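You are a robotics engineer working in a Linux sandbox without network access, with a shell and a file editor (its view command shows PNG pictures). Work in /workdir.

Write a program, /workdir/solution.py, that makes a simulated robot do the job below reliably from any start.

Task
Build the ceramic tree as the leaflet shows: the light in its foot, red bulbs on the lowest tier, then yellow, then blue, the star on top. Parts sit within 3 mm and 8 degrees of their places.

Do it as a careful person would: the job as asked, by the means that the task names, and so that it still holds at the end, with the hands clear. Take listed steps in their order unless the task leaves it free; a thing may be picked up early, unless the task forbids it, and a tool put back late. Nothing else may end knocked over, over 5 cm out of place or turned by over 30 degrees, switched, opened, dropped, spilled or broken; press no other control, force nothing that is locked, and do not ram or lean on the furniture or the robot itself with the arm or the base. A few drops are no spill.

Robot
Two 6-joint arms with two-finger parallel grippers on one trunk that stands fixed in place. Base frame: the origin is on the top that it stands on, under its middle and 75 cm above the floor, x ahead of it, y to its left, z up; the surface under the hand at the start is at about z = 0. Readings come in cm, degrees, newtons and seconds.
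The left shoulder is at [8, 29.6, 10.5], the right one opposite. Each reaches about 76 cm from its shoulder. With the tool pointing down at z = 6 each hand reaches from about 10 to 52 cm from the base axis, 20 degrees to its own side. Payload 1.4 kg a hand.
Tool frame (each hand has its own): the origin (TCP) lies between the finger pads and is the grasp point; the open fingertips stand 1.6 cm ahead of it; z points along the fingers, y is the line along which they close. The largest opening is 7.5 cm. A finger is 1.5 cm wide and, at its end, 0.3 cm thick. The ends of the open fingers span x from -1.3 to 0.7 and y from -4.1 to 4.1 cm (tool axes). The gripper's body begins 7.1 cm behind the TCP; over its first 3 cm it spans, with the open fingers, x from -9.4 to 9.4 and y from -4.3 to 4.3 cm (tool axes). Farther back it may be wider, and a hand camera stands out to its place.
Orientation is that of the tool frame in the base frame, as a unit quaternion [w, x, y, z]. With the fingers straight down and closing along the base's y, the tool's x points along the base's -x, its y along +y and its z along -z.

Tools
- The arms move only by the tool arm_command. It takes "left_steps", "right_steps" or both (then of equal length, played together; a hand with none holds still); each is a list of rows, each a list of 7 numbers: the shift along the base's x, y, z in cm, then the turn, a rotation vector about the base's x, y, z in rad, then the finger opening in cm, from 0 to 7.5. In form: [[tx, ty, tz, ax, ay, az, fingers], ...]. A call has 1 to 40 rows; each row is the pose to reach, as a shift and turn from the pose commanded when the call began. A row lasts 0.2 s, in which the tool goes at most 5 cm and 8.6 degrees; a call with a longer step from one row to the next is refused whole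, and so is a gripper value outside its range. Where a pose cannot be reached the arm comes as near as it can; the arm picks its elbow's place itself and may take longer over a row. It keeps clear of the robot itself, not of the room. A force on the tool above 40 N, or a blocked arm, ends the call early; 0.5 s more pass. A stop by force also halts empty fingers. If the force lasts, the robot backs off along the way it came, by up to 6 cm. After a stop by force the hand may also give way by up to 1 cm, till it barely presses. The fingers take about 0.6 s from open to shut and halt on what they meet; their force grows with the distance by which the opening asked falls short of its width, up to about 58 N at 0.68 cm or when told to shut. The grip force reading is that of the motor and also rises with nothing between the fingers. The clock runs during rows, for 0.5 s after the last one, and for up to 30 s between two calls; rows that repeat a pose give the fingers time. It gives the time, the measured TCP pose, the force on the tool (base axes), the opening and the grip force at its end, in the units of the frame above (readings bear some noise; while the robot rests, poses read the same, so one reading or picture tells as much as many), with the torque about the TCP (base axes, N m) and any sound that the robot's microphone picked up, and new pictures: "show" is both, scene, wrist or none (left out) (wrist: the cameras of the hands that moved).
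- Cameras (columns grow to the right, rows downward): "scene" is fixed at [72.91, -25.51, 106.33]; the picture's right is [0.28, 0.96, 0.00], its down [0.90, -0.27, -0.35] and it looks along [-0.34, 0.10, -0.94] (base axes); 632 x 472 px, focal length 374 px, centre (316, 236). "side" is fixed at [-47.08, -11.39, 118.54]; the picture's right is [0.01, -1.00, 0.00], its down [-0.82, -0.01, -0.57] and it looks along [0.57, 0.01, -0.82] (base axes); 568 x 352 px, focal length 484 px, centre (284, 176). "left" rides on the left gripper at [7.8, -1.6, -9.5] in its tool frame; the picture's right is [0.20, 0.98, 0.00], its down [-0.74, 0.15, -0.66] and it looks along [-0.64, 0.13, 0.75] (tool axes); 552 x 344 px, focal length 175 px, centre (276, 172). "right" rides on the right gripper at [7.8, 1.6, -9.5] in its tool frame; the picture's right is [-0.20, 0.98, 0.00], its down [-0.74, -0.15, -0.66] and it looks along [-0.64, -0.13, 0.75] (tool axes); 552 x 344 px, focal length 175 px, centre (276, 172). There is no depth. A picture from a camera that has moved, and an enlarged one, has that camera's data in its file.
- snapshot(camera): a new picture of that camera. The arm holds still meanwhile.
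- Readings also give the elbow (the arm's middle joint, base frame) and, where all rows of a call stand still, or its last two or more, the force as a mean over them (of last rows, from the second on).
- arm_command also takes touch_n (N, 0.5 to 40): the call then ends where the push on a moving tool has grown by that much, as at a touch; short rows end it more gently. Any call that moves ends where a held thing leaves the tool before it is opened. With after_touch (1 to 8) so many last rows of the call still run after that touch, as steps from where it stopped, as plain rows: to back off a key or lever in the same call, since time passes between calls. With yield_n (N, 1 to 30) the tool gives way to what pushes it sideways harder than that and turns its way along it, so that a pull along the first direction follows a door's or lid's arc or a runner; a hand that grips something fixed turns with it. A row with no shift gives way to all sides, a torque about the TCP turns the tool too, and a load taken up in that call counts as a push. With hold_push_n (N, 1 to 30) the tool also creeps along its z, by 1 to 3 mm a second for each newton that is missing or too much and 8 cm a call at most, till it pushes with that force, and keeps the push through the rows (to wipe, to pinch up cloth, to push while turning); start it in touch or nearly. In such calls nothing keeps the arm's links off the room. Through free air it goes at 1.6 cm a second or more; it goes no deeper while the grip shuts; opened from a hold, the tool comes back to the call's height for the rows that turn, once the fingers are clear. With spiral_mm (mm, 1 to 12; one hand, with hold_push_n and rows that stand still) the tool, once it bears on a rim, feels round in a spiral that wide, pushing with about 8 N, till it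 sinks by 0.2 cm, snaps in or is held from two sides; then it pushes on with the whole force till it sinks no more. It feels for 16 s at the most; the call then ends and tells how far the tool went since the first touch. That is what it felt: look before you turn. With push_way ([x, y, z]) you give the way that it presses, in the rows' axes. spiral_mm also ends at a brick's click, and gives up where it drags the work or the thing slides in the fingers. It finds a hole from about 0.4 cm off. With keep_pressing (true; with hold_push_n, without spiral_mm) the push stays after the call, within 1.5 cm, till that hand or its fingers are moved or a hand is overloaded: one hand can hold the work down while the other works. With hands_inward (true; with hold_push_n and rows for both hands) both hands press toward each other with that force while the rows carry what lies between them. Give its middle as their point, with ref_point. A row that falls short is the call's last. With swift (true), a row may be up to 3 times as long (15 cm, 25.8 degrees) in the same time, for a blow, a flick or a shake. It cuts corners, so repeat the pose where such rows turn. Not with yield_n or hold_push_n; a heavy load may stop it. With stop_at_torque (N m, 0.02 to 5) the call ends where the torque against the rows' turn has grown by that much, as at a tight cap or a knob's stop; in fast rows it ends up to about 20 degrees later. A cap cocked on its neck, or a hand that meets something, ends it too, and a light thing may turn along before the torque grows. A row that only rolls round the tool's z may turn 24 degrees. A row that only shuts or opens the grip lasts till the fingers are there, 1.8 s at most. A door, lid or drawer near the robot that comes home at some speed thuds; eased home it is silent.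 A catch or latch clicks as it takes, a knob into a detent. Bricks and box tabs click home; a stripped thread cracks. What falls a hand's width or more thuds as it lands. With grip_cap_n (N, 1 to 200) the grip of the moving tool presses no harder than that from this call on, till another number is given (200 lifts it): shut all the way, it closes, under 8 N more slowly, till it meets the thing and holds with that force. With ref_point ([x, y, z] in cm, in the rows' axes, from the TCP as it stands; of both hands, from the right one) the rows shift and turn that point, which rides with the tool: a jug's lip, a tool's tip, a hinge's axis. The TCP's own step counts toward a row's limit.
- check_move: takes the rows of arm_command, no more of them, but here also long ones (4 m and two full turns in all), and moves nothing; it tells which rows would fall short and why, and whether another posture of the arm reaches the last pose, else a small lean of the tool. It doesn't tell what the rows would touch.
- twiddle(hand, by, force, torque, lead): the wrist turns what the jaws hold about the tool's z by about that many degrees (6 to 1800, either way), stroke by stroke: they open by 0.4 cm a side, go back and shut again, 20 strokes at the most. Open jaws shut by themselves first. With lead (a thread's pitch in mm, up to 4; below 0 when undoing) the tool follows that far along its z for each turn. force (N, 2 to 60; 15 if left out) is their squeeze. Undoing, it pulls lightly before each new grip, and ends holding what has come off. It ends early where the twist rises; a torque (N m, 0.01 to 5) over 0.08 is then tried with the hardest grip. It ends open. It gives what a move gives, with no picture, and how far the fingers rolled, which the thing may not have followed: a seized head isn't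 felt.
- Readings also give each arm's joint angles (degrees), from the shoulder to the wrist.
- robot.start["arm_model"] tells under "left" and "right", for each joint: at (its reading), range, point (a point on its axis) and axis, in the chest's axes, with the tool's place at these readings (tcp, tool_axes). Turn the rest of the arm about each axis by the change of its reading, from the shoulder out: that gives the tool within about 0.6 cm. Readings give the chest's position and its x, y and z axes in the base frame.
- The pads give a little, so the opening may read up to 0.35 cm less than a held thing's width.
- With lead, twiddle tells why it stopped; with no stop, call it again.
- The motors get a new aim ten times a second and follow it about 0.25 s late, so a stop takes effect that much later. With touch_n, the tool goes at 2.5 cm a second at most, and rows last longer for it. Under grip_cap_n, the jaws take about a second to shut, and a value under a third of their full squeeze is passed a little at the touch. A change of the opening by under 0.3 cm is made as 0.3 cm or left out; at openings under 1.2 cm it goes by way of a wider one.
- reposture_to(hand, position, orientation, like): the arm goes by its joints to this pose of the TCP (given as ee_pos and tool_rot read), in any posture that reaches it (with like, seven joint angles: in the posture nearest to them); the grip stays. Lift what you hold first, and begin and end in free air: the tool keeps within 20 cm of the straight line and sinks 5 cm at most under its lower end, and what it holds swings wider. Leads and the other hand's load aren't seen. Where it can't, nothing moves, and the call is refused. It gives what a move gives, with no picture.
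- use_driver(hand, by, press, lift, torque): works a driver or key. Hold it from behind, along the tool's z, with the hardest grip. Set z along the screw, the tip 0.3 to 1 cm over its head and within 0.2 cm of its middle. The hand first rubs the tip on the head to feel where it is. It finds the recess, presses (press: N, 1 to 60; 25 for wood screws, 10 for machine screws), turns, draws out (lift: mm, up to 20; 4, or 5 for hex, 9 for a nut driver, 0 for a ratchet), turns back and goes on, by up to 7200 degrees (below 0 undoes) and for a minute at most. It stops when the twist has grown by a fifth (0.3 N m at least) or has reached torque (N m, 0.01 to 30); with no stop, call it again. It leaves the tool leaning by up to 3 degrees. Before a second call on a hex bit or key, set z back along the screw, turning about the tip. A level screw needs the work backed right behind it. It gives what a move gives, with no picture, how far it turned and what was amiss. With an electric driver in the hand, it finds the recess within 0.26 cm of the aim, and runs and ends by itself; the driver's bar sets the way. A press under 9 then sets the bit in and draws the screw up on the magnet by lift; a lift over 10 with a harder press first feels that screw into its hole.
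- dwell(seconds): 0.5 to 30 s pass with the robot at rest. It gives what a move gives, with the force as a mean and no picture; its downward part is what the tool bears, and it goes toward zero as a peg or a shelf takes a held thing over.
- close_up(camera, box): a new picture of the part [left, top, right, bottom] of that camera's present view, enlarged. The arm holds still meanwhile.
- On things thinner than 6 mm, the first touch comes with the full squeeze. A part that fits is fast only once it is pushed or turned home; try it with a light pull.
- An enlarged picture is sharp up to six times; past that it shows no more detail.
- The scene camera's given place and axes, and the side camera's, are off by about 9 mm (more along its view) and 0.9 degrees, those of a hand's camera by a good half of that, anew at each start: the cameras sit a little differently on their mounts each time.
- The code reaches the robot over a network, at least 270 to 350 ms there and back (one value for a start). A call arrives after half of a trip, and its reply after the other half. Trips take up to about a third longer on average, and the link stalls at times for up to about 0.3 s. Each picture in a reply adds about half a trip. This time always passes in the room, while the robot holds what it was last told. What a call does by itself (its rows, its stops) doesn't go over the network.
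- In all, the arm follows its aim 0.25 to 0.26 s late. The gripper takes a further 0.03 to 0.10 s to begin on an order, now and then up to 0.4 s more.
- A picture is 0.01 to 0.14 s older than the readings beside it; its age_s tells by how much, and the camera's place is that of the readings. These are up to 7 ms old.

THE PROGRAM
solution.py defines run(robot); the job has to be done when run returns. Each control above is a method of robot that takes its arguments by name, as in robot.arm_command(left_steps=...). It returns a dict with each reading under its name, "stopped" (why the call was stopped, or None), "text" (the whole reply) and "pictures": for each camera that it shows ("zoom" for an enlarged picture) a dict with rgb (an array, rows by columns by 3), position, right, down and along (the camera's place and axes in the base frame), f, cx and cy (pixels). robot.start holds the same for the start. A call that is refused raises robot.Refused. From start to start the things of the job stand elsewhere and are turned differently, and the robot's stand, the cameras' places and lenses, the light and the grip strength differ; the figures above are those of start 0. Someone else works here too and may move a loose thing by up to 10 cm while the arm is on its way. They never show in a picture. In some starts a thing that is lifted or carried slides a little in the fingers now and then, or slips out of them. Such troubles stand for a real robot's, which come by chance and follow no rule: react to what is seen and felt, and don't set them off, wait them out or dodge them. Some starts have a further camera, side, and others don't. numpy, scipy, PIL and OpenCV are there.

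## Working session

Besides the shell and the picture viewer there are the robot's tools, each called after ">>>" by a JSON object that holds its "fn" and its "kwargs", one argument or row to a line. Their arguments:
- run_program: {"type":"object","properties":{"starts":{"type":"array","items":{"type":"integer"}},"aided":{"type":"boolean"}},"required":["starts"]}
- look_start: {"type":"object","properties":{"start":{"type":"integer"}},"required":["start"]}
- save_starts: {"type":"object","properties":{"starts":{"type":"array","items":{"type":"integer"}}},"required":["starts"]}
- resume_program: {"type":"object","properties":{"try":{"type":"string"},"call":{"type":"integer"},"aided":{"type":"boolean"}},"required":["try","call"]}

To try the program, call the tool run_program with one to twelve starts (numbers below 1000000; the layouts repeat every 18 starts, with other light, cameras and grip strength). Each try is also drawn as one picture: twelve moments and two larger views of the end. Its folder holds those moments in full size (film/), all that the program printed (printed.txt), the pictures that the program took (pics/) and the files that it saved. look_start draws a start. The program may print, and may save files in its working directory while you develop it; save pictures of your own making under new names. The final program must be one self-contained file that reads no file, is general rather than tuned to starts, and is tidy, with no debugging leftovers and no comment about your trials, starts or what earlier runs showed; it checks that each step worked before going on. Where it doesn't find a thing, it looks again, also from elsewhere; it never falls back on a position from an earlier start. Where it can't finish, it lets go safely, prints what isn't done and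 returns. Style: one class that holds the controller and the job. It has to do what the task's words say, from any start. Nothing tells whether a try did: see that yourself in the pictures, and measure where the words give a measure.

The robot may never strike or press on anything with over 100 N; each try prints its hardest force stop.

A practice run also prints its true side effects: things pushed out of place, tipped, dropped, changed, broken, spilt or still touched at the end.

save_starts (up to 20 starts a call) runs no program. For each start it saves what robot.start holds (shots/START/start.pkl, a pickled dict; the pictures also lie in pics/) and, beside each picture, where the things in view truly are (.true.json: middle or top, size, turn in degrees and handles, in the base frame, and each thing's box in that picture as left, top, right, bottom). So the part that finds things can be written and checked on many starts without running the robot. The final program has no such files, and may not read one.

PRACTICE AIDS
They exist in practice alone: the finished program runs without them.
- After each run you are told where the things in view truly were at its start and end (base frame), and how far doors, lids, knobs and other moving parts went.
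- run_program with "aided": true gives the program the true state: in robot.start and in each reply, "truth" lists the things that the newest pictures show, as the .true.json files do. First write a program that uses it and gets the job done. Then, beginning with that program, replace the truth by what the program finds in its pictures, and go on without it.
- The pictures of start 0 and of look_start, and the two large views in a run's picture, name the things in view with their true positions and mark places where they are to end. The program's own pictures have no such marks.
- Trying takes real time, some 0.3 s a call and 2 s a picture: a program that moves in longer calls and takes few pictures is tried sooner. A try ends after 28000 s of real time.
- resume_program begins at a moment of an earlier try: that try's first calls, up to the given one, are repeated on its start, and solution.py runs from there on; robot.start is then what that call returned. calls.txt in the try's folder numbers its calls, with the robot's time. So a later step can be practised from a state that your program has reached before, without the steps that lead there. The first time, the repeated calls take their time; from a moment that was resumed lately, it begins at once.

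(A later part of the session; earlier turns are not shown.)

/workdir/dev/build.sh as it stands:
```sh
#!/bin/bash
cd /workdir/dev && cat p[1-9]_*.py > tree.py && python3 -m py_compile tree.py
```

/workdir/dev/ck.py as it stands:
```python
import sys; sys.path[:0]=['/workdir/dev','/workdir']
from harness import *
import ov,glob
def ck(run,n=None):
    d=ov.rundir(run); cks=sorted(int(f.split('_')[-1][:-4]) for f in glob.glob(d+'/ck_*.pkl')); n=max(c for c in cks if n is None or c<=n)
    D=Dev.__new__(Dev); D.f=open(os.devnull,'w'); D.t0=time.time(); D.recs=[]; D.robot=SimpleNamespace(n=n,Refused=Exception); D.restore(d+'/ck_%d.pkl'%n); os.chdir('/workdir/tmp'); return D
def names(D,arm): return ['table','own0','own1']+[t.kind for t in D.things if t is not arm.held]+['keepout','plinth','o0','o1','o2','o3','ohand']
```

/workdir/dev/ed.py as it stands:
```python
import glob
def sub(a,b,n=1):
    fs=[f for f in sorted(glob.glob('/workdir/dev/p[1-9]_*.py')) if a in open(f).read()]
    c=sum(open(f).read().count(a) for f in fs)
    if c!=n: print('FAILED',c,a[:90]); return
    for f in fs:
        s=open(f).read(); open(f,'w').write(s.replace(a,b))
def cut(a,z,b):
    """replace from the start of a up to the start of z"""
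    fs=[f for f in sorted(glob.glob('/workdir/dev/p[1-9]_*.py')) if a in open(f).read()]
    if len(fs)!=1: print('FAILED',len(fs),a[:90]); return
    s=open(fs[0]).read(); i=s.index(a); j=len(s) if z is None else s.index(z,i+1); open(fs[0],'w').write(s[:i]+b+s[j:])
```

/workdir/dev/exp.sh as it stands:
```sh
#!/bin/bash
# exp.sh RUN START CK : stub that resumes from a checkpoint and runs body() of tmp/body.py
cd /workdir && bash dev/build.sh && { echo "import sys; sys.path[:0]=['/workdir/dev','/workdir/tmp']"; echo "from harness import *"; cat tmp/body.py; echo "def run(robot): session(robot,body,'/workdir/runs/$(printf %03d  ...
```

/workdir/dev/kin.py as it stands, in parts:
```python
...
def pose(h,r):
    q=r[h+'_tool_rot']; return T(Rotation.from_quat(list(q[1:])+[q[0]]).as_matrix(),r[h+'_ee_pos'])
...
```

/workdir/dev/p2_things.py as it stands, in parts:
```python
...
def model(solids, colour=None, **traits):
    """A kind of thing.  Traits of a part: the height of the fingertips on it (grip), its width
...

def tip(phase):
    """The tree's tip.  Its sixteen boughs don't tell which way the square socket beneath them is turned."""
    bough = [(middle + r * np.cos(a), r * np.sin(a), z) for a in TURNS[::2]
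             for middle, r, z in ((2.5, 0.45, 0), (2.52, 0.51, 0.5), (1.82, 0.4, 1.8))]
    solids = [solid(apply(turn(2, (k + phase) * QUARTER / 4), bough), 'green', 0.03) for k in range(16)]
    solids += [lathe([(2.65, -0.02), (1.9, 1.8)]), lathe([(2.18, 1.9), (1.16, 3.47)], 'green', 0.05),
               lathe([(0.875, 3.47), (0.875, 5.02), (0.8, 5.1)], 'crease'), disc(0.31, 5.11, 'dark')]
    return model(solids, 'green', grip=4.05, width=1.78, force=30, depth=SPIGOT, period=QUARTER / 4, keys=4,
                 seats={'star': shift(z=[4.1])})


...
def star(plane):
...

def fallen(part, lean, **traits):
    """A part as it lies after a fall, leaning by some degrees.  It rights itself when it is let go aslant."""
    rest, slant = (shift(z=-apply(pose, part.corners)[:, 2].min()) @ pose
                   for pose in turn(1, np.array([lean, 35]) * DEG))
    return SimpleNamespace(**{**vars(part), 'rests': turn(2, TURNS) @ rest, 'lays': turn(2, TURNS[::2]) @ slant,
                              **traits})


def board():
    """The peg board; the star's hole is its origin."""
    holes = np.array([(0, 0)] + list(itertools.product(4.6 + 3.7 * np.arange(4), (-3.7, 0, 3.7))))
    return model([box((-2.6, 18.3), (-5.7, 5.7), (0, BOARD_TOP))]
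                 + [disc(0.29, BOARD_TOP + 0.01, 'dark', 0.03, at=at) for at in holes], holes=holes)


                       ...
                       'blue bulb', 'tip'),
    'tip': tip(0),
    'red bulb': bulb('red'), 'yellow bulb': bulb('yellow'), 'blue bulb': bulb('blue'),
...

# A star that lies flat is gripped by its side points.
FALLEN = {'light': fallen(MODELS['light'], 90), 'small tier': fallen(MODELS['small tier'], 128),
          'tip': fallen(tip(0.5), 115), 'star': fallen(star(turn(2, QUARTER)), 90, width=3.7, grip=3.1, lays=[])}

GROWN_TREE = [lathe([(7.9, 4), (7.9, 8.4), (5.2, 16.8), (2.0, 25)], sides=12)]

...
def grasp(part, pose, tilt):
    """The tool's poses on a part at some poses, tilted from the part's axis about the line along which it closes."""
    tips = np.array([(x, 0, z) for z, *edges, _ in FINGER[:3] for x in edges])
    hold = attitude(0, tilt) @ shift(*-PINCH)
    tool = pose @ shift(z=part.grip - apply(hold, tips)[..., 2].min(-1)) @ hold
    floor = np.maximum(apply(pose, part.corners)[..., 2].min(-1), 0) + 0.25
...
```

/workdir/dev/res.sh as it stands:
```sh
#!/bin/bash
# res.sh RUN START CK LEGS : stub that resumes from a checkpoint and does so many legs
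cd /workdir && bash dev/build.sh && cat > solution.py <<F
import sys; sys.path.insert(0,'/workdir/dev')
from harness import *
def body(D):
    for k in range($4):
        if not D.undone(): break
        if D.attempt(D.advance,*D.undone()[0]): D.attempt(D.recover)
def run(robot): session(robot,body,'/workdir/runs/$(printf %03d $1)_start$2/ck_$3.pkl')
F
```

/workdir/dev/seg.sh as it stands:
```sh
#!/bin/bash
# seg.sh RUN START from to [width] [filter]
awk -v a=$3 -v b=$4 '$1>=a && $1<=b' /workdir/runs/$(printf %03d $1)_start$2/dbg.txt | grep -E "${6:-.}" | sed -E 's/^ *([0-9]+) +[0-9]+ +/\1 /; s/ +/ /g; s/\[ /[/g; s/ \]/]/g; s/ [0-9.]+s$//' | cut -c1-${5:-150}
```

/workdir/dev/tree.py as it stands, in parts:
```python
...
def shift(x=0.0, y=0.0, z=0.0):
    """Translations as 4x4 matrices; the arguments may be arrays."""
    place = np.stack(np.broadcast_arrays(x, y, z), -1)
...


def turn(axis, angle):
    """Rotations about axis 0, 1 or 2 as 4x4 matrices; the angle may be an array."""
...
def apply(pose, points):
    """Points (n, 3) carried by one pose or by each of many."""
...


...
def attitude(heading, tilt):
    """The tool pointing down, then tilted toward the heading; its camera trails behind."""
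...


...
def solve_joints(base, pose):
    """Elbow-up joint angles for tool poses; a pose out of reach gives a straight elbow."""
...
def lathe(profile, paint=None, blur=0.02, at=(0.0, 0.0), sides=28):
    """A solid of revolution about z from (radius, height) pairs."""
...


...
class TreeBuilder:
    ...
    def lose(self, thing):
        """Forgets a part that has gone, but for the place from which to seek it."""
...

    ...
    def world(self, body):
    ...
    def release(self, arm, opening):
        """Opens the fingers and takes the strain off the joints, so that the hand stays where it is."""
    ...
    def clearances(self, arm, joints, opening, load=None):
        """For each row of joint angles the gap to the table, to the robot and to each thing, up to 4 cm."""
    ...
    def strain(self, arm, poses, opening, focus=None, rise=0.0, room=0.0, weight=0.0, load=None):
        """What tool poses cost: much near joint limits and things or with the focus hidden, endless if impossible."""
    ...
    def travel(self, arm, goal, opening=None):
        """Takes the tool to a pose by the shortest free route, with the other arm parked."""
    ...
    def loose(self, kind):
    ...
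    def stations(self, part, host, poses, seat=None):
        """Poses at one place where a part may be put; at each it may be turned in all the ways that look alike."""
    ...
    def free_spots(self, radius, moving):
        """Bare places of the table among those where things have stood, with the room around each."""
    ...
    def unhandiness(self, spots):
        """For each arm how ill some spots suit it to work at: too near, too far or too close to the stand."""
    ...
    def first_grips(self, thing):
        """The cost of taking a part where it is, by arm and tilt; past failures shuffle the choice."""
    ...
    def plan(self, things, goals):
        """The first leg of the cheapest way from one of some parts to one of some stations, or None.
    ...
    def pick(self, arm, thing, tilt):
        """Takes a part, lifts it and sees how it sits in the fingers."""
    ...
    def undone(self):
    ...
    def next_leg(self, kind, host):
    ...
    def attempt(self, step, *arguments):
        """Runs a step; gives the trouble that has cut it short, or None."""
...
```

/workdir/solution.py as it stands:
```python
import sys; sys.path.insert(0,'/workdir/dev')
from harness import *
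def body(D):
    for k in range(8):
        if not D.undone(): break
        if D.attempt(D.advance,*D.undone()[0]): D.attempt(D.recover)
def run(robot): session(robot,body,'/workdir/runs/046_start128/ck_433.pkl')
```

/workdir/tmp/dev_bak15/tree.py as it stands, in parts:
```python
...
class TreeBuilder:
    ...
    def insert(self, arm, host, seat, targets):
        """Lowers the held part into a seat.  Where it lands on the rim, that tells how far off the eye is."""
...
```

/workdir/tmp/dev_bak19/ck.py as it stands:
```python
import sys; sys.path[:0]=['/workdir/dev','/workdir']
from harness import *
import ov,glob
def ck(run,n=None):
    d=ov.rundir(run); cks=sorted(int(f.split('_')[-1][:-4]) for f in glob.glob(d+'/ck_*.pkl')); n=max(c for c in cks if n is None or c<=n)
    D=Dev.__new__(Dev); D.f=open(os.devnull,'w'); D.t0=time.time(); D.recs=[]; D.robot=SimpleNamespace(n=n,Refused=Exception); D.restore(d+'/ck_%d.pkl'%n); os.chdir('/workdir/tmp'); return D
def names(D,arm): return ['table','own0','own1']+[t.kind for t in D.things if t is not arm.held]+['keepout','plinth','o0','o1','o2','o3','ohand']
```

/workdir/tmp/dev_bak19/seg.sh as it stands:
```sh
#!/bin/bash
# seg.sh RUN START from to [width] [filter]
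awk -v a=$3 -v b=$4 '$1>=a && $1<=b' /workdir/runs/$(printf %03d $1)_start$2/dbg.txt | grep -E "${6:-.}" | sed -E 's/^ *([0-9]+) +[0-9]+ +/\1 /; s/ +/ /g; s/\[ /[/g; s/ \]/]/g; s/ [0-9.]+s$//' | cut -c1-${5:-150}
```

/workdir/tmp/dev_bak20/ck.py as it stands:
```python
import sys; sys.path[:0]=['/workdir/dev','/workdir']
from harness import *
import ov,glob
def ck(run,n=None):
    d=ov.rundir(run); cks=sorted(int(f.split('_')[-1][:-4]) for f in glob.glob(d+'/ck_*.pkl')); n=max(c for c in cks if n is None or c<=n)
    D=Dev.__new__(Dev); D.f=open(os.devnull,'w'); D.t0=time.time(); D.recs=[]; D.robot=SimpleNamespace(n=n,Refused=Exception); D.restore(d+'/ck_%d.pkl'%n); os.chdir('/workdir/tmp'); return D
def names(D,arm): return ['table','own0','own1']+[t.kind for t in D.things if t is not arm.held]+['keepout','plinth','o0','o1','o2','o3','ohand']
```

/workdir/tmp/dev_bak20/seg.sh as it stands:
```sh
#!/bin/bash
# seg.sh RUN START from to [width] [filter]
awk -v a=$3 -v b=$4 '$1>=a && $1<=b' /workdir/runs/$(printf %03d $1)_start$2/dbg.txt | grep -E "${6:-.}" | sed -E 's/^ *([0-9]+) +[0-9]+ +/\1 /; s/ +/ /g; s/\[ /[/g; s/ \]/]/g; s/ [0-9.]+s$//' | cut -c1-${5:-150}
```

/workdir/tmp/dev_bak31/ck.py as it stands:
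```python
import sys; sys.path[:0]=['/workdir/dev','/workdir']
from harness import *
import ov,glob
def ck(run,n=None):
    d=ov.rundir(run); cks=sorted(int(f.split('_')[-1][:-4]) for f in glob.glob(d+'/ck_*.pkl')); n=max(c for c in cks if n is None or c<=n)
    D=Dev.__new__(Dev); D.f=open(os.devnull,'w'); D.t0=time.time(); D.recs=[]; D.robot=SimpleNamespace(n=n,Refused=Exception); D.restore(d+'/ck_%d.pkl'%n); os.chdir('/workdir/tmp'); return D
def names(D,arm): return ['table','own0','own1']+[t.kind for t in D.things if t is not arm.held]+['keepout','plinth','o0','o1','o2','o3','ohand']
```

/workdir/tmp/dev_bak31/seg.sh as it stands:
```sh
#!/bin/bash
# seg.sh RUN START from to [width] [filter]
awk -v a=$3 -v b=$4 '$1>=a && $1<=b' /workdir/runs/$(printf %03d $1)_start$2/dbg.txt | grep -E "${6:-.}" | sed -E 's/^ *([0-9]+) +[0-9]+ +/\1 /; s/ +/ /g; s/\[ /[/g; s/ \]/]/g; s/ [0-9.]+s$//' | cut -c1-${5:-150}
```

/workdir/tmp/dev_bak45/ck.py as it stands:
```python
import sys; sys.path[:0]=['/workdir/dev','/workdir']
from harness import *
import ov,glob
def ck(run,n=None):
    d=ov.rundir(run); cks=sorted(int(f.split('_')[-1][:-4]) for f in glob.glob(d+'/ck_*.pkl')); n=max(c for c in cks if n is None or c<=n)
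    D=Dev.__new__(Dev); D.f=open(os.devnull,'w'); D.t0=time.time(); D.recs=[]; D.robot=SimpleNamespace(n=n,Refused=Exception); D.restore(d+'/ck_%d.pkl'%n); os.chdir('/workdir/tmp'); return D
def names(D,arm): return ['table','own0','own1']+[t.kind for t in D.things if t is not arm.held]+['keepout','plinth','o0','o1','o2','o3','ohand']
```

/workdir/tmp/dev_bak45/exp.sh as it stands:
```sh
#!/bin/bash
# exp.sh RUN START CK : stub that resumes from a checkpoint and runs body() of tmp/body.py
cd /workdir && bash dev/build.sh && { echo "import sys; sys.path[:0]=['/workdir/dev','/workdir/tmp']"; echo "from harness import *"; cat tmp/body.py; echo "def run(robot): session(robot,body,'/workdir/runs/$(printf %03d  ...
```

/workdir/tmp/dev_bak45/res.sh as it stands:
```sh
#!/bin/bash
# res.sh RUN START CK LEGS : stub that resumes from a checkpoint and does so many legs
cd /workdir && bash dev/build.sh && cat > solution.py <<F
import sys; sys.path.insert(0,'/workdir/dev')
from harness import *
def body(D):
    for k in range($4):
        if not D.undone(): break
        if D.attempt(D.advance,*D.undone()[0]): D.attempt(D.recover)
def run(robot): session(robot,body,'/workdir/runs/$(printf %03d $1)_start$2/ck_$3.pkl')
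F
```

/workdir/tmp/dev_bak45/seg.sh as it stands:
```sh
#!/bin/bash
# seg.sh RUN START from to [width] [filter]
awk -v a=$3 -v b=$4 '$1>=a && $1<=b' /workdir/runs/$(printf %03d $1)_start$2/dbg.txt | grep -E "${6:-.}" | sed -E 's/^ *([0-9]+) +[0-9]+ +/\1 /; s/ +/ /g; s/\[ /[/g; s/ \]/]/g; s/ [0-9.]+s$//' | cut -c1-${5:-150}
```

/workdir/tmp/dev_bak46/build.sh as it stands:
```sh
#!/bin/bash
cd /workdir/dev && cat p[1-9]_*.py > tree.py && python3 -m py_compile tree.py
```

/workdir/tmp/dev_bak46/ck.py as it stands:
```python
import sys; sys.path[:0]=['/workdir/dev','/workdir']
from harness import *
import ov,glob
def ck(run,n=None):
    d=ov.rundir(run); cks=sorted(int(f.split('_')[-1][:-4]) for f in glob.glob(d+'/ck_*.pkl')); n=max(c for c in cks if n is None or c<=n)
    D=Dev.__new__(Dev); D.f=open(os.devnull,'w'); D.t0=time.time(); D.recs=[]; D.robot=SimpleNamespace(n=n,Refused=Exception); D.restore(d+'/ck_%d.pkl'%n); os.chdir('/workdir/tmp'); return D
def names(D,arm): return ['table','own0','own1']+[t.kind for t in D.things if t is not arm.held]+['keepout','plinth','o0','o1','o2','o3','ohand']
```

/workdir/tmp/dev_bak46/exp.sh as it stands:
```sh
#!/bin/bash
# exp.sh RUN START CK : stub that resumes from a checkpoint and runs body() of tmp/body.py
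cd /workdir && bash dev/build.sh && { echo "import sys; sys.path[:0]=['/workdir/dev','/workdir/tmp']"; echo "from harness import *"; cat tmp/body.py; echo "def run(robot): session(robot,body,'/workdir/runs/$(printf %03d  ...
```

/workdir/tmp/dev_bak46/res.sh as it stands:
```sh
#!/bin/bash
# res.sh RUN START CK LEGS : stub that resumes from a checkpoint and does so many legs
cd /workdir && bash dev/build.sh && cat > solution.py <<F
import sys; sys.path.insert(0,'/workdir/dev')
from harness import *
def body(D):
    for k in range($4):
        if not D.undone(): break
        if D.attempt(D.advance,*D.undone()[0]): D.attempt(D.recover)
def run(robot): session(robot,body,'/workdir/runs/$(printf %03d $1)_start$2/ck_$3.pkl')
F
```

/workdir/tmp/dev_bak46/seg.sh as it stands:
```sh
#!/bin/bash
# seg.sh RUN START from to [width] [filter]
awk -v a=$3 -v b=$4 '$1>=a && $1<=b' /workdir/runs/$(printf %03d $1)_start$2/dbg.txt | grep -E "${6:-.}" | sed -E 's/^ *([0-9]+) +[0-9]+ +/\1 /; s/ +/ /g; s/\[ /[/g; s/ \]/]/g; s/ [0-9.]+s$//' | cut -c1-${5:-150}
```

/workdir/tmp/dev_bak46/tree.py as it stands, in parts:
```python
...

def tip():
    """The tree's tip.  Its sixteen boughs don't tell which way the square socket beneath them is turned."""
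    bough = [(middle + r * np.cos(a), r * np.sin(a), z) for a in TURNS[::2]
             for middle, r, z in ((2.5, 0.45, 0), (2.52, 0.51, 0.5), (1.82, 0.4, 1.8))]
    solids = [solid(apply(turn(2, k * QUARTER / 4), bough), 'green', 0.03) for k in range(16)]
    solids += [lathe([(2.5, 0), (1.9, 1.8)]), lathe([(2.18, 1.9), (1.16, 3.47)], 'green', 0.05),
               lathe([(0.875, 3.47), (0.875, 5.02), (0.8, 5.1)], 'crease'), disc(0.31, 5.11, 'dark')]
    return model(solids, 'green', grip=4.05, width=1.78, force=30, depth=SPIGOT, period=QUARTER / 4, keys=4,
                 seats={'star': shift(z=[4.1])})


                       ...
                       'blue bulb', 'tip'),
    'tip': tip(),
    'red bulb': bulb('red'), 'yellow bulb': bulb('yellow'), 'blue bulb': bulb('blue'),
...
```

```bash
cd /workdir; bash dev/seg.sh 52 128 0 999 150 "PLAN|MISHAP|grip|tip|REL" | head -60
```

```text
433 SEARCH tip
442 pic side f925 large:0.85/0 foot:0.93/0 medium:0.67/0 small:0.86/0 blue:0.69/0 !blue:0.62/0 tip:0.85/0 0.4s +tip[44.3 -24. 2.9]
444 pic right f344 large:0.65/0 red:1.00/0 !tip:0.47/4
444 MISHAP advance LookupError no tip can be brought to its place
444 SEARCH tip
445 pic right f174 large:0.88/0 medium:0.68/1 small:0.68/2 yellow:1.00/0 red:1.00/0 blue:1.00/0 !tip:0.33/1
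453 pic side f925 large:0.88/0 foot:0.93/0 medium:0.65/0 small:0.85/0 blue:0.69/0 !blue:0.62/0 tip:0.85/0 0.4s +tip[44.3 -23.9 2.9]
455 pic right f341 red:1.00/0 !tip:0.52/4
455 MISHAP advance LookupError no tip can be brought to its place
455 SEARCH tip
456 pic right f174 large:0.80/0 medium:0.71/0 small:0.67/1 yellow:1.00/0 red:1.00/0 blue:1.00/0 !tip:0.36/1
464 pic side f925 large:0.91/0 foot:0.93/0 medium:0.70/0 small:0.88/0 blue:0.77/0 !blue:0.62/0 tip:0.83/0 0.4s +tip[44.3 -23.9 2.9]
466 pic right f341 large:0.65/0 red:1.00/0 !tip:0.50/4
466 MISHAP advance LookupError no tip can be brought to its place
466 SEARCH tip
467 pic right f174 large:0.88/0 medium:0.68/0 small:0.76/1 yellow:1.00/0 red:1.00/0 blue:1.00/0 !tip:0.35/1
475 pic side f925 large:0.93/0 foot:0.93/0 !medium:0.62/0 small:0.88/0 blue:1.00/0 blue:0.69/0 tip:0.85/0 0.3s +tip[44.3 -23.9 2.9]
477 pic right f341 red:1.00/0 !tip:0.51/4
477 MISHAP advance LookupError no tip can be brought to its place
```

```bash
cd /workdir; export OMP_NUM_THREADS=1; cat > tmp/t1.py <<'E'
import sys; sys.path.insert(0,'/workdir/dev')
from ck import *
D=ck('52:128',442)
t=D.loose('tip')[0]; print(t.pose)
g=D.first_grips(t); print([(a,round(TILTS[k]/DEG),round(g[a,k],1)) for a,k in zip(*np.isfinite(g).nonzero())])
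part=t.model; arm=D.arms[1]
for tl,tn in ((90,0),(82.5,0),(-90,180),(105,0)):
    p=grasp(part,t.pose@turn(2,tn*DEG),tl*DEG); j=solve_joints(arm.base,p[None]); c=D.clearances(arm,j,part.width+GAPE)[:,0]
    print(tl,tn,p[:3,3],p[:3,2],(j[0]/DEG).round(),[(n,float(round(x,2))) for n,x in zip(names(D,arm),c) if x<0.5])
print(JOINT_RANGE/DEG)
E
python3 tmp/t1.py; python3 dev/fitview.py 52:128 tip 444 445 | tail -3
```

```text
[[ -0.08  -0.98   0.19  44.28]
 [ -0.43   0.21   0.88 -23.95]
 [ -0.9   -0.02  -0.44   2.91]
 [  0.     0.     0.     1.  ]]
[]
90 0 [ 45.26 -19.4    1.55] [-0.08 -0.43 -0.9 ] [ 28.  57.  57.  84.  19. -47.] [('table', 0.33)]
82.5 0 [ 45.29 -19.27   1.46] [-0.1  -0.54 -0.84] [ 30.  64.  47.  93.  24. -43.] [('table', 0.28), ('leaflet', 0.18)]
-90 180 [ 45.44 -18.55   1.66] [-0.08 -0.43 -0.9 ] [ 21.  42.  73.  80.  21. 125.] [('table', 0.27)]
105 0 [ 45.25 -19.44   1.58] [-0.02 -0.19 -0.98] [ 24.  45.  72.  70.   9. -53.] [('table', 0.32)]
[[-145.  -60.   27.  -88.  -88. -118.]
 [ 145.  118.  160.   88.   88.  118.]]
444 tip share 0.47 now 0.43 123 weak 47 scale 18 shift [ -4.4   -0.72 -11.39   0.16  -0.18  -0.1 ]
445 tip share 0.33 now 0.27 56 weak 27 scale 8 shift [ 0.05  0.75 -6.98 -0.06 -0.16 -0.2 ]
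```

View /workdir/tmp/m.png

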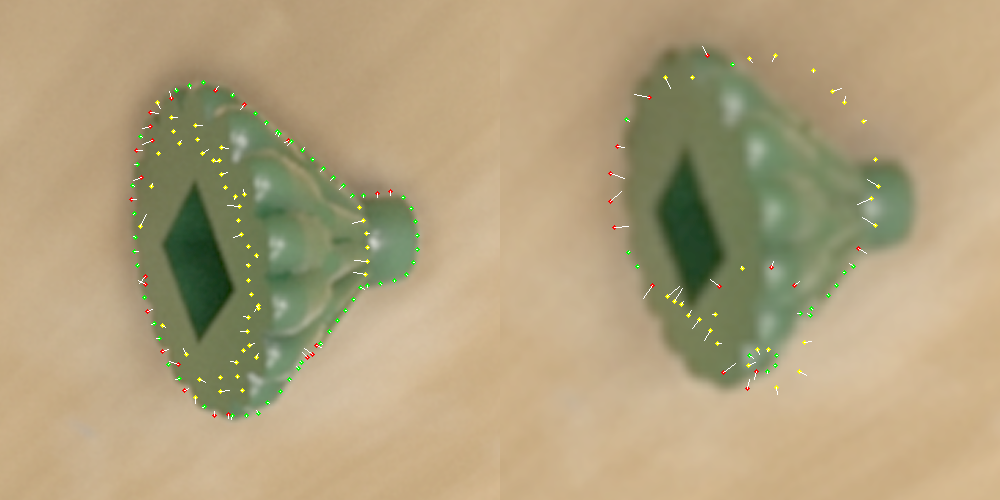

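```bash
cd /workdir/dev; grep -n "TILTS =" *.py; python3 - <<'E'
from ed import *
sub('def tip(phase):','def tip():')
sub("(k + phase) * QUARTER / 4","k * QUARTER / 4")
sub("lathe([(2.65, -0.02), (1.9, 1.8)])","lathe([(2.5, 0), (1.9, 1.8)])")
sub("'tip': tip(0),","'tip': tip(),")
sub("""          'tip': fallen(tip(0.5), 115), 'star': fallen(star(turn(2, QUARTER)), 90, width=3.7, grip=3.1, lays=[])}""",
"""          'tip': fallen(MODELS['tip'], 115, solids=[lathe([(2.87, 0), (2.95, 0.5), (1.1, 3.47)], 'green', 0.1),
                                                    lathe([(0.875, 3.4), (0.875, 5.1)], 'green', 0.05)]),
          'star': fallen(star(turn(2, QUARTER)), 90, width=3.7, grip=3.1, lays=[])}""")
E
grep -n "TILTS =" -B3 -A3 p3_filter.py
```

```text
p3_filter.py:10:TILTS = np.arange(-90, 91, 7.5) * DEG
tree.py:670:TILTS = np.arange(-90, 91, 7.5) * DEG
7-HANDY_REACH = 62.0
8-PATIENCE = 36
9-ANYWHERE = 40.0
10:TILTS = np.arange(-90, 91, 7.5) * DEG
11-JOINT_OFFSET = np.array([1.2, 1.5, 1.5, 3.0, 1.5, 3.0]) * DEG
12-JOINT_PLAY, DRIFT = 0.12 * DEG, 0.06 * DEG
13-BASE_LEAN, BASE_OFFSET = turn(1, -0.8 * DEG), (0.3 * DEG, 0.5 * DEG, 0.0, 0.6, 0.6, 0.3)
```

```bash
cd /workdir/dev; python3 - <<'E'
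from ed import *
sub('TILTS = np.arange(-90, 91, 7.5) * DEG','TILTS = np.arange(-112.5, 113, 7.5) * DEG')
E
cd ..; bash dev/res.sh 46 128 433 6; export OMP_NUM_THREADS=1; python3 tmp/t1.py | sed -n 5,6p
```

```text
[(np.int64(1), -112, np.float64(9.9)), (np.int64(1), 105, np.float64(3.5)), (np.int64(1), 112, np.float64(2.9))]
90 0 [ 45.26 -19.4    1.55] [-0.08 -0.43 -0.9 ] [ 28.  57.  57.  84.  19. -47.] [('table', 0.33)]
```

>>> {"fn": "resume_program", "kwargs": {
  "try": "046_start128",
  "call": 433
}}

```text
start 128: the program ran to its end; ended at 767 s after 19 calls; force stops 0; side effects: none; picture: runs/053_start128/film.png
truly, at the start (base frame, cm): tree foot middle [22.8, -31.1, 2.8], turned -127.0 degrees; battery light middle [51.7, -44.7, 1.3], turned -108.0 degrees; large tree tier middle [59.9, -53.8, 3.0], turned -54.0 degrees; red peg bulb middle [16.3, 6.4, 1.9], turned -1.0 degrees; red peg bulb middle [27.6, 7.6, 1.9], turned -168.0 degrees; red peg bulb middle [38.5, -4.2, 1.9], turned 136.0 degrees; red peg bulb middle [21.5, -17.2, 1.9], turned 178.0 degrees; medium tree tier middle [55.8, -28.8, 2.8], turned -16.0 degrees; yellow peg bulb middle [43.0, -19.6, 1.9], turned -111.0 degrees; yellow peg bulb middle [15.5, 12.5, 1.9], turned 64.0 degrees; yellow peg bulb middle [39.8, -22.3, 1.9], turned 45.0 degrees; yellow peg bulb middle [33.0, -21.9, 1.9], turned -1.0 degrees; small tree tier middle [5.8, 9.4, 2.6], turned 57.0 degrees; blue peg bulb middle [32.7, -27.5, 1.9], turned -135.0 degrees; blue peg bulb middle [13.5, -23.8, 1.9], turned -104.0 degrees; blue peg bulb middle [30.0, -20.0, 1.9], turned 164.0 degrees
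truly, at the end (base frame, cm): tree foot middle [39.4, -39.6, 2.8], turned -89.0 degrees; large tree tier middle [39.3, -39.7, 7.0], turned 1.0 degrees; red peg bulb middle [44.3, -34.5, 6.6], turned -168.0 degrees; red peg bulb middle [34.2, -34.7, 6.6], turned 92.0 degrees; medium tree tier middle [39.3, -39.6, 11.2], turned 2.0 degrees; yellow peg bulb middle [39.2, -33.9, 11.0], turned -10.0 degrees; small tree tier middle [39.3, -39.6, 15.0], turned -88.0 degrees; blue peg bulb middle [36.1, -36.6, 15.0], turned -177.0 degrees; blue peg bulb middle [36.3, -42.9, 15.0], turned -147.0 degrees; blue peg bulb middle [42.3, -36.3, 15.0], turned -52.0 degrees; tree tip middle [44.2, -21.4, 1.8], turned -21.0 degrees; gold star middle [18.1, -2.0, 3.3], turned 47.0 degrees; bulb holder middle [23.8, -7.3, 0.9], turned -43.0 degrees; ceramic tree leaflet middle [60.0, -0.8, 13.3], turned -45.0 degrees
```

```bash
cd /workdir; bash dev/seg.sh 53 128 0 999 150 "PLAN|MISHAP|grip|tip|REL|release" | head -70
```

```text
433 SEARCH tip
442 pic side f925 large:0.82/0 foot:0.93/0 !medium:0.62/0 small:0.86/1 blue:0.69/0 !blue:0.62/0 tip:1.00/0 0.3s +tip[44.3 -23.8 3.]
444 pic right f343 red:1.00/1 tip:0.99/0 0.1s +tip[44.3 -23.8 2.9]
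444 MISHAP advance LookupError no tip can be brought to its place
446 pic right f341 red:1.00/2 tip:1.00/0 0.1s +tip[44.3 -23.8 2.9]
446 MISHAP advance LookupError no tip can be brought to its place
448 pic right f349 !large:0.60/0 red:1.00/0 tip:1.00/0 0.1s +tip[44.3 -23.8 2.9]
448 MISHAP advance LookupError no tip can be brought to its place
450 pic right f343 red:1.00/0 tip:1.00/0 0.1s +tip[44.3 -23.8 2.9]
450 MISHAP advance LookupError no tip can be brought to its place
452 pic right f346 large:0.65/0 red:1.00/0 tip:1.00/0 0.1s +tip[44.3 -23.8 2.9]
452 MISHAP advance LookupError no tip can be brought to its place
452 tip [44.28 -23.77 2.93] yaw -103 tilt 115.9 seen 0 sd [5.42 0.11 0.19]
```

```bash
cd /workdir; export OMP_NUM_THREADS=1; cat > tmp/t1.py <<'E'
import sys; sys.path.insert(0,'/workdir/dev')
from ck import *
D=ck('53:128',444)
t=D.loose('tip')[0]
def fin(g): return [(int(a),round(TILTS[k]/DEG),float(round(g[a,k],1))) for a,k in zip(*np.isfinite(g).nonzero())]
print(fin(D.first_grips(t)))
host=D.one('small tier')
goals=D.stations(t.model,host,host.model.seats['tip'][[0]],0); print('goal',fin(goals[0].costs))
stops=D.stops(t); print(len(stops), fin(np.min([s.costs for s in stops],0)))
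print(D.plan([t],goals))
E
python3 tmp/t1.py | cut -c1-900
```

```text
[(1, -112, 10.5), (1, 105, 3.7), (1, 112, 2.8)]
goal [(1, 38, 2.0), (1, 45, 1.8), (1, 52, 8.4), (1, 60, 16.1), (1, 68, 23.8), (1, 75, 31.5), (1, 82, 39.3), (1, 90, 47.9)]
60 [(0, -98, 2.8), (0, -90, 2.3), (0, -82, 2.0), (0, -75, 1.8), (0, -68, 1.6), (0, -60, 1.5), (0, -52, 1.4), (0, -45, 1.4), (0, -38, 1.3), (0, -30, 1.0), (0, -22, 0.9), (0, -15, 1.0), (0, -7, 1.1), (0, 0, 1.3), (0, 7, 1.5), (0, 15, 1.5), (0, 22, 1.4), (0, 30, 1.4), (0, 38, 1.1), (0, 45, 1.0), (0, 52, 0.9), (0, 60, 1.0), (0, 68, 1.1), (0, 75, 1.3), (0, 82, 1.6), (0, 90, 1.9), (0, 98, 2.2), (1, -98, 3.3), (1, -90, 2.7), (1, -82, 2.1), (1, -75, 1.9), (1, -68, 1.7), (1, -60, 1.5), (1, -52, 1.4), (1, -45, 1.4), (1, -38, 1.3), (1, -30, 0.9), (1, -22, 0.9), (1, -15, 0.9), (1, -7, 1.0), (1, 0, 1.2), (1, 7, 1.4), (1, 15, 1.3), (1, 22, 1.3), (1, 30, 1.3), (1, 38, 1.3), (1, 45, 1.0), (1, 52, 1.0), (1, 60, 1.0), (1, 68, 1.1), (1, 75, 1.3), (1, 82, 1.5), (1, 90, 1.7), (1, 98, 2.1)]
None
```

```bash
cd /workdir/dev; python3 - <<'E'
from ed import *
cut('def fallen(part','def board():','''def fallen(part, lean, slant, **traits):
    """A part as it lies after a fall, leaning by some degrees.  It rights itself when it is let go at a slant."""
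    rest, lay = (shift(z=-apply(pose, part.corners)[:, 2].min()) @ pose
                 for pose in turn(1, np.array([lean, slant]) * DEG))
    return SimpleNamespace(**{**vars(part), 'rests': turn(2, TURNS) @ rest, 'lays': turn(2, TURNS[::2]) @ lay, **traits})


''')
cut('# A star that lies flat','GROWN_TREE =','''# A fallen tip shows its plain underside; a star that lies flat is gripped by its side points.
FALLEN = {'light': fallen(MODELS['light'], 90, 35), 'small tier': fallen(MODELS['small tier'], 128, 50),
          'tip': fallen(MODELS['tip'], 115, 47, solids=[lathe([(2.87, 0), (2.95, 0.5), (1.1, 3.47)], 'green', 0.1),
                                                        lathe([(0.875, 3.4), (0.875, 5.1)], 'green', 0.05)]),
          'star': fallen(star(turn(2, QUARTER)), 90, 0, width=3.7, grip=3.1, lays=[])}

''')
E
cd ..; bash dev/res.sh 46 128 433 6; export OMP_NUM_THREADS=1; python3 tmp/t1.py | tail -1 | grep -o "cost=.*"
```

```text
(no output)
```

```bash
cd /workdir; export OMP_NUM_THREADS=1; python3 tmp/t1.py | tail -5 | cut -c1-1200
```

```text
        [229, 216, 189],
        ...,
        [159, 132, 108],
        [152, 127, 105],
        [146, 123, 102]]], shape=(344, 552, 3), dtype=uint8)}, gains=array([0.96, 1.01, 1.05])), offset=array([ 0.06, -0.1 ,  0.03])), tilt=np.float64(1.8325957145940461))
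```

>>> {"fn": "resume_program", "kwargs": {
  "try": "046_start128",
  "call": 433
}}

```text
start 128: the program ran to its end; ended at 927 s after 112 calls; force stops 0; side effects: none; picture: runs/054_start128/film.png
truly, at the start (base frame, cm): tree foot middle [22.8, -31.1, 2.8], turned -127.0 degrees; battery light middle [51.7, -44.7, 1.3], turned -108.0 degrees; large tree tier middle [59.9, -53.8, 3.0], turned -54.0 degrees; red peg bulb middle [16.3, 6.4, 1.9], turned -1.0 degrees; red peg bulb middle [27.6, 7.6, 1.9], turned -168.0 degrees; red peg bulb middle [38.5, -4.2, 1.9], turned 136.0 degrees; red peg bulb middle [21.5, -17.2, 1.9], turned 178.0 degrees; medium tree tier middle [55.8, -28.8, 2.8], turned -16.0 degrees; yellow peg bulb middle [43.0, -19.6, 1.9], turned -111.0 degrees; yellow peg bulb middle [15.5, 12.5, 1.9], turned 64.0 degrees; yellow peg bulb middle [39.8, -22.3, 1.9], turned 45.0 degrees; yellow peg bulb middle [33.0, -21.9, 1.9], turned -1.0 degrees; small tree tier middle [5.8, 9.4, 2.6], turned 57.0 degrees; blue peg bulb middle [32.7, -27.5, 1.9], turned -135.0 degrees; blue peg bulb middle [13.5, -23.8, 1.9], turned -104.0 degrees; blue peg bulb middle [30.0, -20.0, 1.9], turned 164.0 degrees
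truly, at the end (base frame, cm): tree foot middle [39.4, -39.6, 2.8], turned -89.0 degrees; large tree tier middle [39.4, -39.7, 7.0], turned 1.0 degrees; red peg bulb middle [44.3, -34.5, 6.6], turned -168.0 degrees; red peg bulb middle [34.2, -34.7, 6.6], turned 92.0 degrees; medium tree tier middle [39.4, -39.6, 11.2], turned 1.0 degrees; yellow peg bulb middle [33.6, -39.7, 11.0], turned -124.0 degrees; yellow peg bulb middle [39.3, -33.9, 11.0], turned -11.0 degrees; yellow peg bulb middle [39.6, -45.4, 11.0], turned 1.0 degrees; small tree tier middle [39.5, -39.6, 15.0], turned -88.0 degrees; blue peg bulb middle [36.2, -36.5, 15.0], turned -178.0 degrees; blue peg bulb middle [42.7, -42.6, 15.0], turned 125.0 degrees; blue peg bulb middle [36.4, -42.8, 15.0], turned -148.0 degrees; blue peg bulb middle [42.5, -36.4, 15.0], turned -53.0 degrees; tree tip middle [39.4, -39.6, 18.6], turned 92.0 degrees; gold star middle [39.4, -39.6, 22.6], turned 2.0 degrees; bulb holder middle [23.8, -7.3, 0.9], turned -43.0 degrees
```

```bash
cd /workdir; bash dev/seg.sh 54 128 0 999 150 "PLAN|MISHAP|grip|tip|REL|release" | head -70
```

```text
433 SEARCH tip
442 pic side f925 large:0.83/0 foot:0.93/0 !medium:0.62/0 small:0.86/1 blue:0.69/0 !blue:0.62/0 tip:1.00/0 0.2s +tip[44.3 -23.8 3.]
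442 PLAN tip [44.3 -23.8 3.] right tilt 105 cost 16.1 -> table None [40. -20. 2.2]
444 pic right f174 tip:1.00/1 board:1.00/8
446 pic right f588 tip:0.98/0
448 pic right f611 tip:1.00/1
450 pic right f432 tip:0.94/1
451 grip -> 1.6 26.4
453 pic right f432 tip:0.99/1
456 pic right f417 tip:0.87/0
456 REL aligned [-0.13 0.1 0.5] tilt [0.03 0.1] yaw 0.2 sd [0.15 0.21 0.19] host [0. 0. 0.] ht 0.0
457 REL down [0.19 0.2 0.05] tilt [-1.04 0.67] yaw -0.2 sd [0.15 0.22 0.19] host [0. 0. 0.] ht 0.0
458 release -> 3.38 [0.04 0.02 -0.15]
459 SEARCH tip
469 pic side f927 star:0.83/0 board:1.00/1 tip:0.90/1 0.1s +tip[40.7 -21.5 -0.]
469 PLAN tip [40.7 -21.5 -0.] right tilt 38 cost 3.8 -> small tier 0 [39.9 -40. 16.]
471 pic right f174 tip:0.91/2 large:0.84/0 foot:0.90/1 !medium:0.43/0 !small:0.36/1 yellow:0.90/0 red:1.00/0 yellow:1.00/0
473 pic right f461 tip:0.92/1 !foot:0.55/1
475 pic right f459 tip:0.91/1 !large:0.25/0 foot:0.63/0
476 grip -> 1.6 27.4
478 pic right f459 tip:0.98/0 !large:0.54/0 !foot:0.61/0 medium:0.74/3 red:0.80/1
480 pic right f237 small:0.79/2 tip:0.92/0 medium:0.94/0 yellow:0.92/0 blue:1.00/0 blue:1.00/1
482 pic right f234 tip:0.96/0 small:0.82/0 yellow:0.91/0 blue:1.00/0 blue:1.00/0 blue:1.00/0
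484 pic right f416 tip:0.85/0 small:0.80/0 yellow:1.00/0 blue:0.95/0 blue:1.00/1
486 pic right f402 tip:0.81/0 small:0.72/0 yellow:1.00/0 blue:0.96/0 blue:1.00/1
486 REL aligned [0.03 -0.04 1.98] tilt [0.19 -0.22] yaw -0.0 sd [0.06 0.03 0.05] host [39.94 -39.98 12.44] ht 0.1
487 REL down [0.16 -0.03 1.51] tilt [-2.48 0.79] yaw 0.0 sd [0.09 0.07 0.12] host [39.94 -39.98 12.44] ht 0.1
490 pic right f225 tip:0.98/0 small:0.81/2 blue:1.00/0 blue:1.00/0
492 pic right f381 tip:0.80/0 small:0.73/2 blue:1.00/0 blue:1.00/0
494 pic right f384 tip:0.81/0 small:0.74/1 blue:1.00/0 blue:1.00/0
494 REL aligned [-0. 0.06 1.96] tilt [0.25 -0.27] yaw 0.4 sd [0.05 0.04 0.04] host [39.95 -39.98 12.43] ht 0.1
495 REL down [0.54 -0.09 1.71] tilt [-3.38 0.84] yaw 0.3 sd [0.09 0.07 0.12] host [39.95 -39.98 12.43] ht 0.1
498 pic right f223 tip:0.98/0 small:0.81/2 blue:1.00/0 blue:1.00/0
500 pic right f395 tip:0.82/0 small:0.72/2 blue:1.00/0 blue:1.00/0
502 pic right f387 tip:0.81/0 small:0.73/0 blue:1.00/0 blue:1.00/0
502 REL aligned [-0.01 -0.1 2.01] tilt [-0. 0.22] yaw 0.1 sd [0.04 0.05 0.04] host [39.95 -39.98 12.43] ht 0.1
503 REL down [0.56 -0.28 1.69] tilt [-3.41 1.01] yaw 0.0 sd [0.09 0.08 0.12] host [39.95 -39.98 12.43] ht 0.1
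506 pic right f236 tip:0.97/0 small:0.81/0 blue:1.00/0 blue:0.95/1
508 pic right f444 tip:0.79/0 small:0.63/0 blue:1.00/1
510 pic right f423 tip:0.80/0 small:0.73/0 blue:1.00/1
512 pic right f423 tip:0.79/0 small:0.63/0 blue:1.00/1
512 REL aligned [0.01 0.14 2.] tilt [-0.34 0.19] yaw 0.3 sd [0.03 0.06 0.05] host [39.95 -39.98 12.43] ht 0.1
513 REL down [0.01 -0.07 0.15] tilt [0.1 0.73] yaw 0.4 sd [0.08 0.09 0.11] host [39.95 -39.98 12.43] ht 0.1
514 release -> 3.38 [0.07 -0.01 0.02]
516 pic right f372 tip:0.86/1 small:0.76/1 yellow:0.80/0 yellow:1.00/1 red:0.88/1 blue:0.96/0 blue:1.00/0 blue:1.00/1
516 REL released [0.04 0. -0.03] tilt [-0.06 -0.86] yaw 0.2 sd [0.03 0.09 0.07] host [39.95 -39.98 12.44] ht 0.1
516 PLAN star [18.4 -2.2 0.8] right tilt 38 cost 4.0 -> tip 0 [40. -40. 20.1]
523 grip -> 0.76 39.6
527 pic right f237 tip:0.71/0 star:1.00/0 small:0.71/0 blue:1.00/0
529 pic right f417 tip:0.98/0 star:0.95/0 blue:1.00/0 blue:1.00/0
531 pic right f420 tip:0.95/1 star:0.92/0 blue:1.00/0 blue:0.92/0
533 pic right f407 tip:0.91/0 star:0.89/0 blue:1.00/0 blue:1.00/0
533 REL aligned [0.02 0.07 1.49] tilt [0.27 -0.48] yaw -0.1 sd [0.09 0.03 0.05] host [39.94 -40. 16.04] ht 0.2
534 REL down [0.23 -0.03 1.04] tilt [-2.01 0.28] yaw -0.2 sd [0.1 0.07 0.12] host [39.94 -40. 16.04] ht 0.2
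537 pic right f423 tip:0.90/1 !star:0.58/0 star:0.91/1 blue:1.00/0 blue:1.00/0
539 pic right f429 tip:0.92/0 star:0.89/0 blue:1.00/0 blue:0.92/0
541 pic right f416 tip:0.94/1 star:0.95/0 blue:1.00/0 blue:1.00/0
541 REL aligned [-0.23 -0.02 1.5] tilt [0.06 0.27] yaw -0.1 sd [0.11 0.03 0.06] host [39.95 -40. 16.04] ht 0.3
542 REL down [-0.15 -0.01 0.05] tilt [-0.57 0.2] yaw -0.1 sd [0.12 0.07 0.12] host [39.95 -40. 16.04] ht 0.3
543 release -> 2.36 [0. 0.08 -0.]
545 pic right f514 star:0.94/1 tip:0.84/2 blue:1.00/0 blue:0.95/0
545 REL released [-0.04 0. -0.04] tilt [0.17 0.07] yaw -0.2 sd [0.1 0.04 0.08] host [39.94 -40. 16.04] ht 0.2
```

```bash
cd /workdir; for r in 046_start132 046_start129 046_start127; do echo $r; grep -E "PLAN (light|small|star|tip)" runs/$r/dbg.txt | sed -E 's/ +/ /g' | cut -c1-110; done; cat > tmp/body.py <<'E'
def body(D):
    kind,hostk=D.undone()[0]
    leg=D.next_leg(kind,D.one(hostk)); arm=leg.arm
    D.pick(arm,leg.thing,leg.tilt)
    spots,room=D.free_spots(3.0,leg.thing); k=(D.unhandiness(spots)[D.arms.index(arm)]-2*room).argmin()
    heading=np.arctan2(*(spots[k]-arm.base[:2,3])[::-1])
    poses=shift(*spots[k],HEIGHT)@attitude(heading+np.arange(-60,61,15)*DEG,TILT*DEG)@turn(2,ROLL*DEG)
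    D.travel(arm,poses[D.strain(arm,poses,arm.width,load=arm.held).argmin()])
    D.log('DROP',kind,D.world(arm.held)[:3,3],D.world(arm.held)[:3,2])
    t=arm.held; D.lose(t); D.release(arm,7.5)
    for k in range(12):
        if D.undone()[:1]!=[(kind,hostk)]: break
        if D.attempt(D.advance,*D.undone()[0]): D.attempt(D.recover)
E
cp tmp/body.py tmp/body_drop.py
```

```text
046_start132
 61 166 PLAN light [ 59.3 -12.7 0. ] right tilt 30 cost 3.8 -> foot 0 [ 40. -20. 4.4] 0.0s
 502 1230 PLAN small tier [ 27.8 -12.6 -0. ] right tilt 22 cost 3.3 -> medium tier 0 [ 39.9 -19.9 12.4] 0.0s
 515 1252 PLAN small tier [ 28. -12.6 -0. ] right tilt 22 cost 3.3 -> medium tier 0 [ 39.9 -19.9 12.4] 0.0s
 632 1552 PLAN tip [43.9 14.9 0. ] right tilt 45 cost 3.6 -> small tier 0 [ 40. -19.7 16. ] 0.0s
 661 1650 PLAN star [24.1 3.3 0.7] right tilt 38 cost 3.7 -> tip 0 [ 40. -19.8 20.1] 0.0s
046_start129
 40 92 PLAN light [ 33. -42.7 0. ] right tilt 7 cost 3.1 -> foot 0 [ 36.2 -24.2 4.4] 0.1s
 334 766 PLAN small tier [10.7 10.1 0. ] right tilt 30 cost 3.5 -> medium tier 0 [ 36.1 -24.7 12.4] 0.0s
 336 774 PLAN small tier [10.7 10.1 0. ] right tilt 30 cost 4.9 -> medium tier 0 [ 36.1 -24.7 12.4] 0.0s
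 470 1082 PLAN tip [34. -0.2 -0. ] right tilt 38 cost 3.5 -> small tier 0 [ 36. -24.7 16.1] 0.1s
 523 1233 PLAN star [18.9 -1.5 0.7] right tilt 38 cost 4.5 -> tip 0 [ 36.1 -24.7 20.2] 0.0s
046_start127
 57 114 PLAN light [ 44.9 -36.3 0. ] right tilt 15 cost 3.1 -> foot 0 [ 32. -28. 4.4] 0.1s
 338 715 PLAN small tier [ 17. -22.5 -0. ] right tilt 22 cost 5.6 -> medium tier 0 [ 32. -28. 12.4] 0.0s
 446 960 PLAN tip [34.1 0.5 0. ] right tilt 38 cost 3.9 -> small tier 0 [ 31.9 -28. 16. ] 0.1s
 471 1018 PLAN star [17.6 -2.6 0.7] right tilt 38 cost 4.3 -> tip 0 [ 32. -28. 20.1] 0.0s
```

```bash
cd /workdir; (echo "HEIGHT,TILT,ROLL=10,30,0"; cat tmp/body_drop.py) > tmp/body.py; bash dev/exp.sh 46 127 471; tail -2 solution.py; ls runs/046_start127 | grep -E "ck_(471|57|338)"
```

```text
        if D.attempt(D.advance,*D.undone()[0]): D.attempt(D.recover)
def run(robot): session(robot,body,'/workdir/runs/046_start127/ck_471.pkl')
ck_338.pkl
ck_471.pkl
ck_57.pkl
```

>>> {"fn": "resume_program", "kwargs": {
  "try": "046_start127",
  "call": 471
}}

```text
start 127: the program ran to its end; ended at 861 s after 94 calls; force stops 0; side effects: none; picture: runs/055_start127/film.png
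truly, at the start (base frame, cm): tree foot middle [28.4, -29.5, 2.8], turned 132.0 degrees; battery light middle [45.4, -35.7, 1.3], turned 43.0 degrees; large tree tier middle [51.4, -51.1, 3.0], turned 2.0 degrees; red peg bulb middle [24.7, 8.3, 1.9], turned 66.0 degrees; red peg bulb middle [43.2, -24.8, 1.9], turned -149.0 degrees; red peg bulb middle [8.4, 14.5, 1.9], turned -133.0 degrees; red peg bulb middle [39.3, -37.5, 1.9], turned 141.0 degrees; medium tree tier middle [58.5, -26.2, 2.8], turned -38.0 degrees; yellow peg bulb middle [51.4, -15.9, 1.9], turned 48.0 degrees; yellow peg bulb middle [33.2, 14.8, 1.9], turned 170.0 degrees; yellow peg bulb middle [9.7, -3.8, 1.9], turned -39.0 degrees; yellow peg bulb middle [30.7, 4.8, 1.9], turned 46.0 degrees; small tree tier middle [17.7, -22.2, 2.6], turned -46.0 degrees; blue peg bulb middle [38.3, -8.8, 1.9], turned 144.0 degrees; blue peg bulb middle [49.2, -9.1, 1.9], turned 18.0 degrees; blue peg bulb middle [42.6, -5.6, 1.9], turned 80.0 degrees
truly, at the end (base frame, cm): tree foot middle [33.6, -26.1, 2.8], turned 131.0 degrees; large tree tier middle [33.7, -26.0, 7.0], turned 41.0 degrees; red peg bulb middle [26.5, -25.6, 6.6], turned 3.0 degrees; red peg bulb middle [34.1, -18.9, 6.6], turned -94.0 degrees; medium tree tier middle [33.7, -26.0, 11.2], turned 43.0 degrees; yellow peg bulb middle [29.5, -30.0, 11.0], turned 62.0 degrees; yellow peg bulb middle [29.7, -21.8, 11.0], turned 121.0 degrees; yellow peg bulb middle [37.9, -22.1, 11.0], turned 43.0 degrees; small tree tier middle [33.7, -26.0, 15.0], turned 46.0 degrees; blue peg bulb middle [38.1, -25.9, 15.0], turned 143.0 degrees; blue peg bulb middle [33.6, -21.6, 15.0], turned 93.0 degrees; blue peg bulb middle [29.2, -26.1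, 15.0], turned 51.0 degrees; blue peg bulb middle [33.7, -30.5, 15.0], turned -43.0 degrees; tree tip middle [33.7, -26.1, 18.6], turned -44.0 degrees; gold star middle [45.3, -45.2, 1.5], turned -24.0 degrees; bulb holder middle [23.6, -8.1, 0.9], turned -46.0 degrees
```

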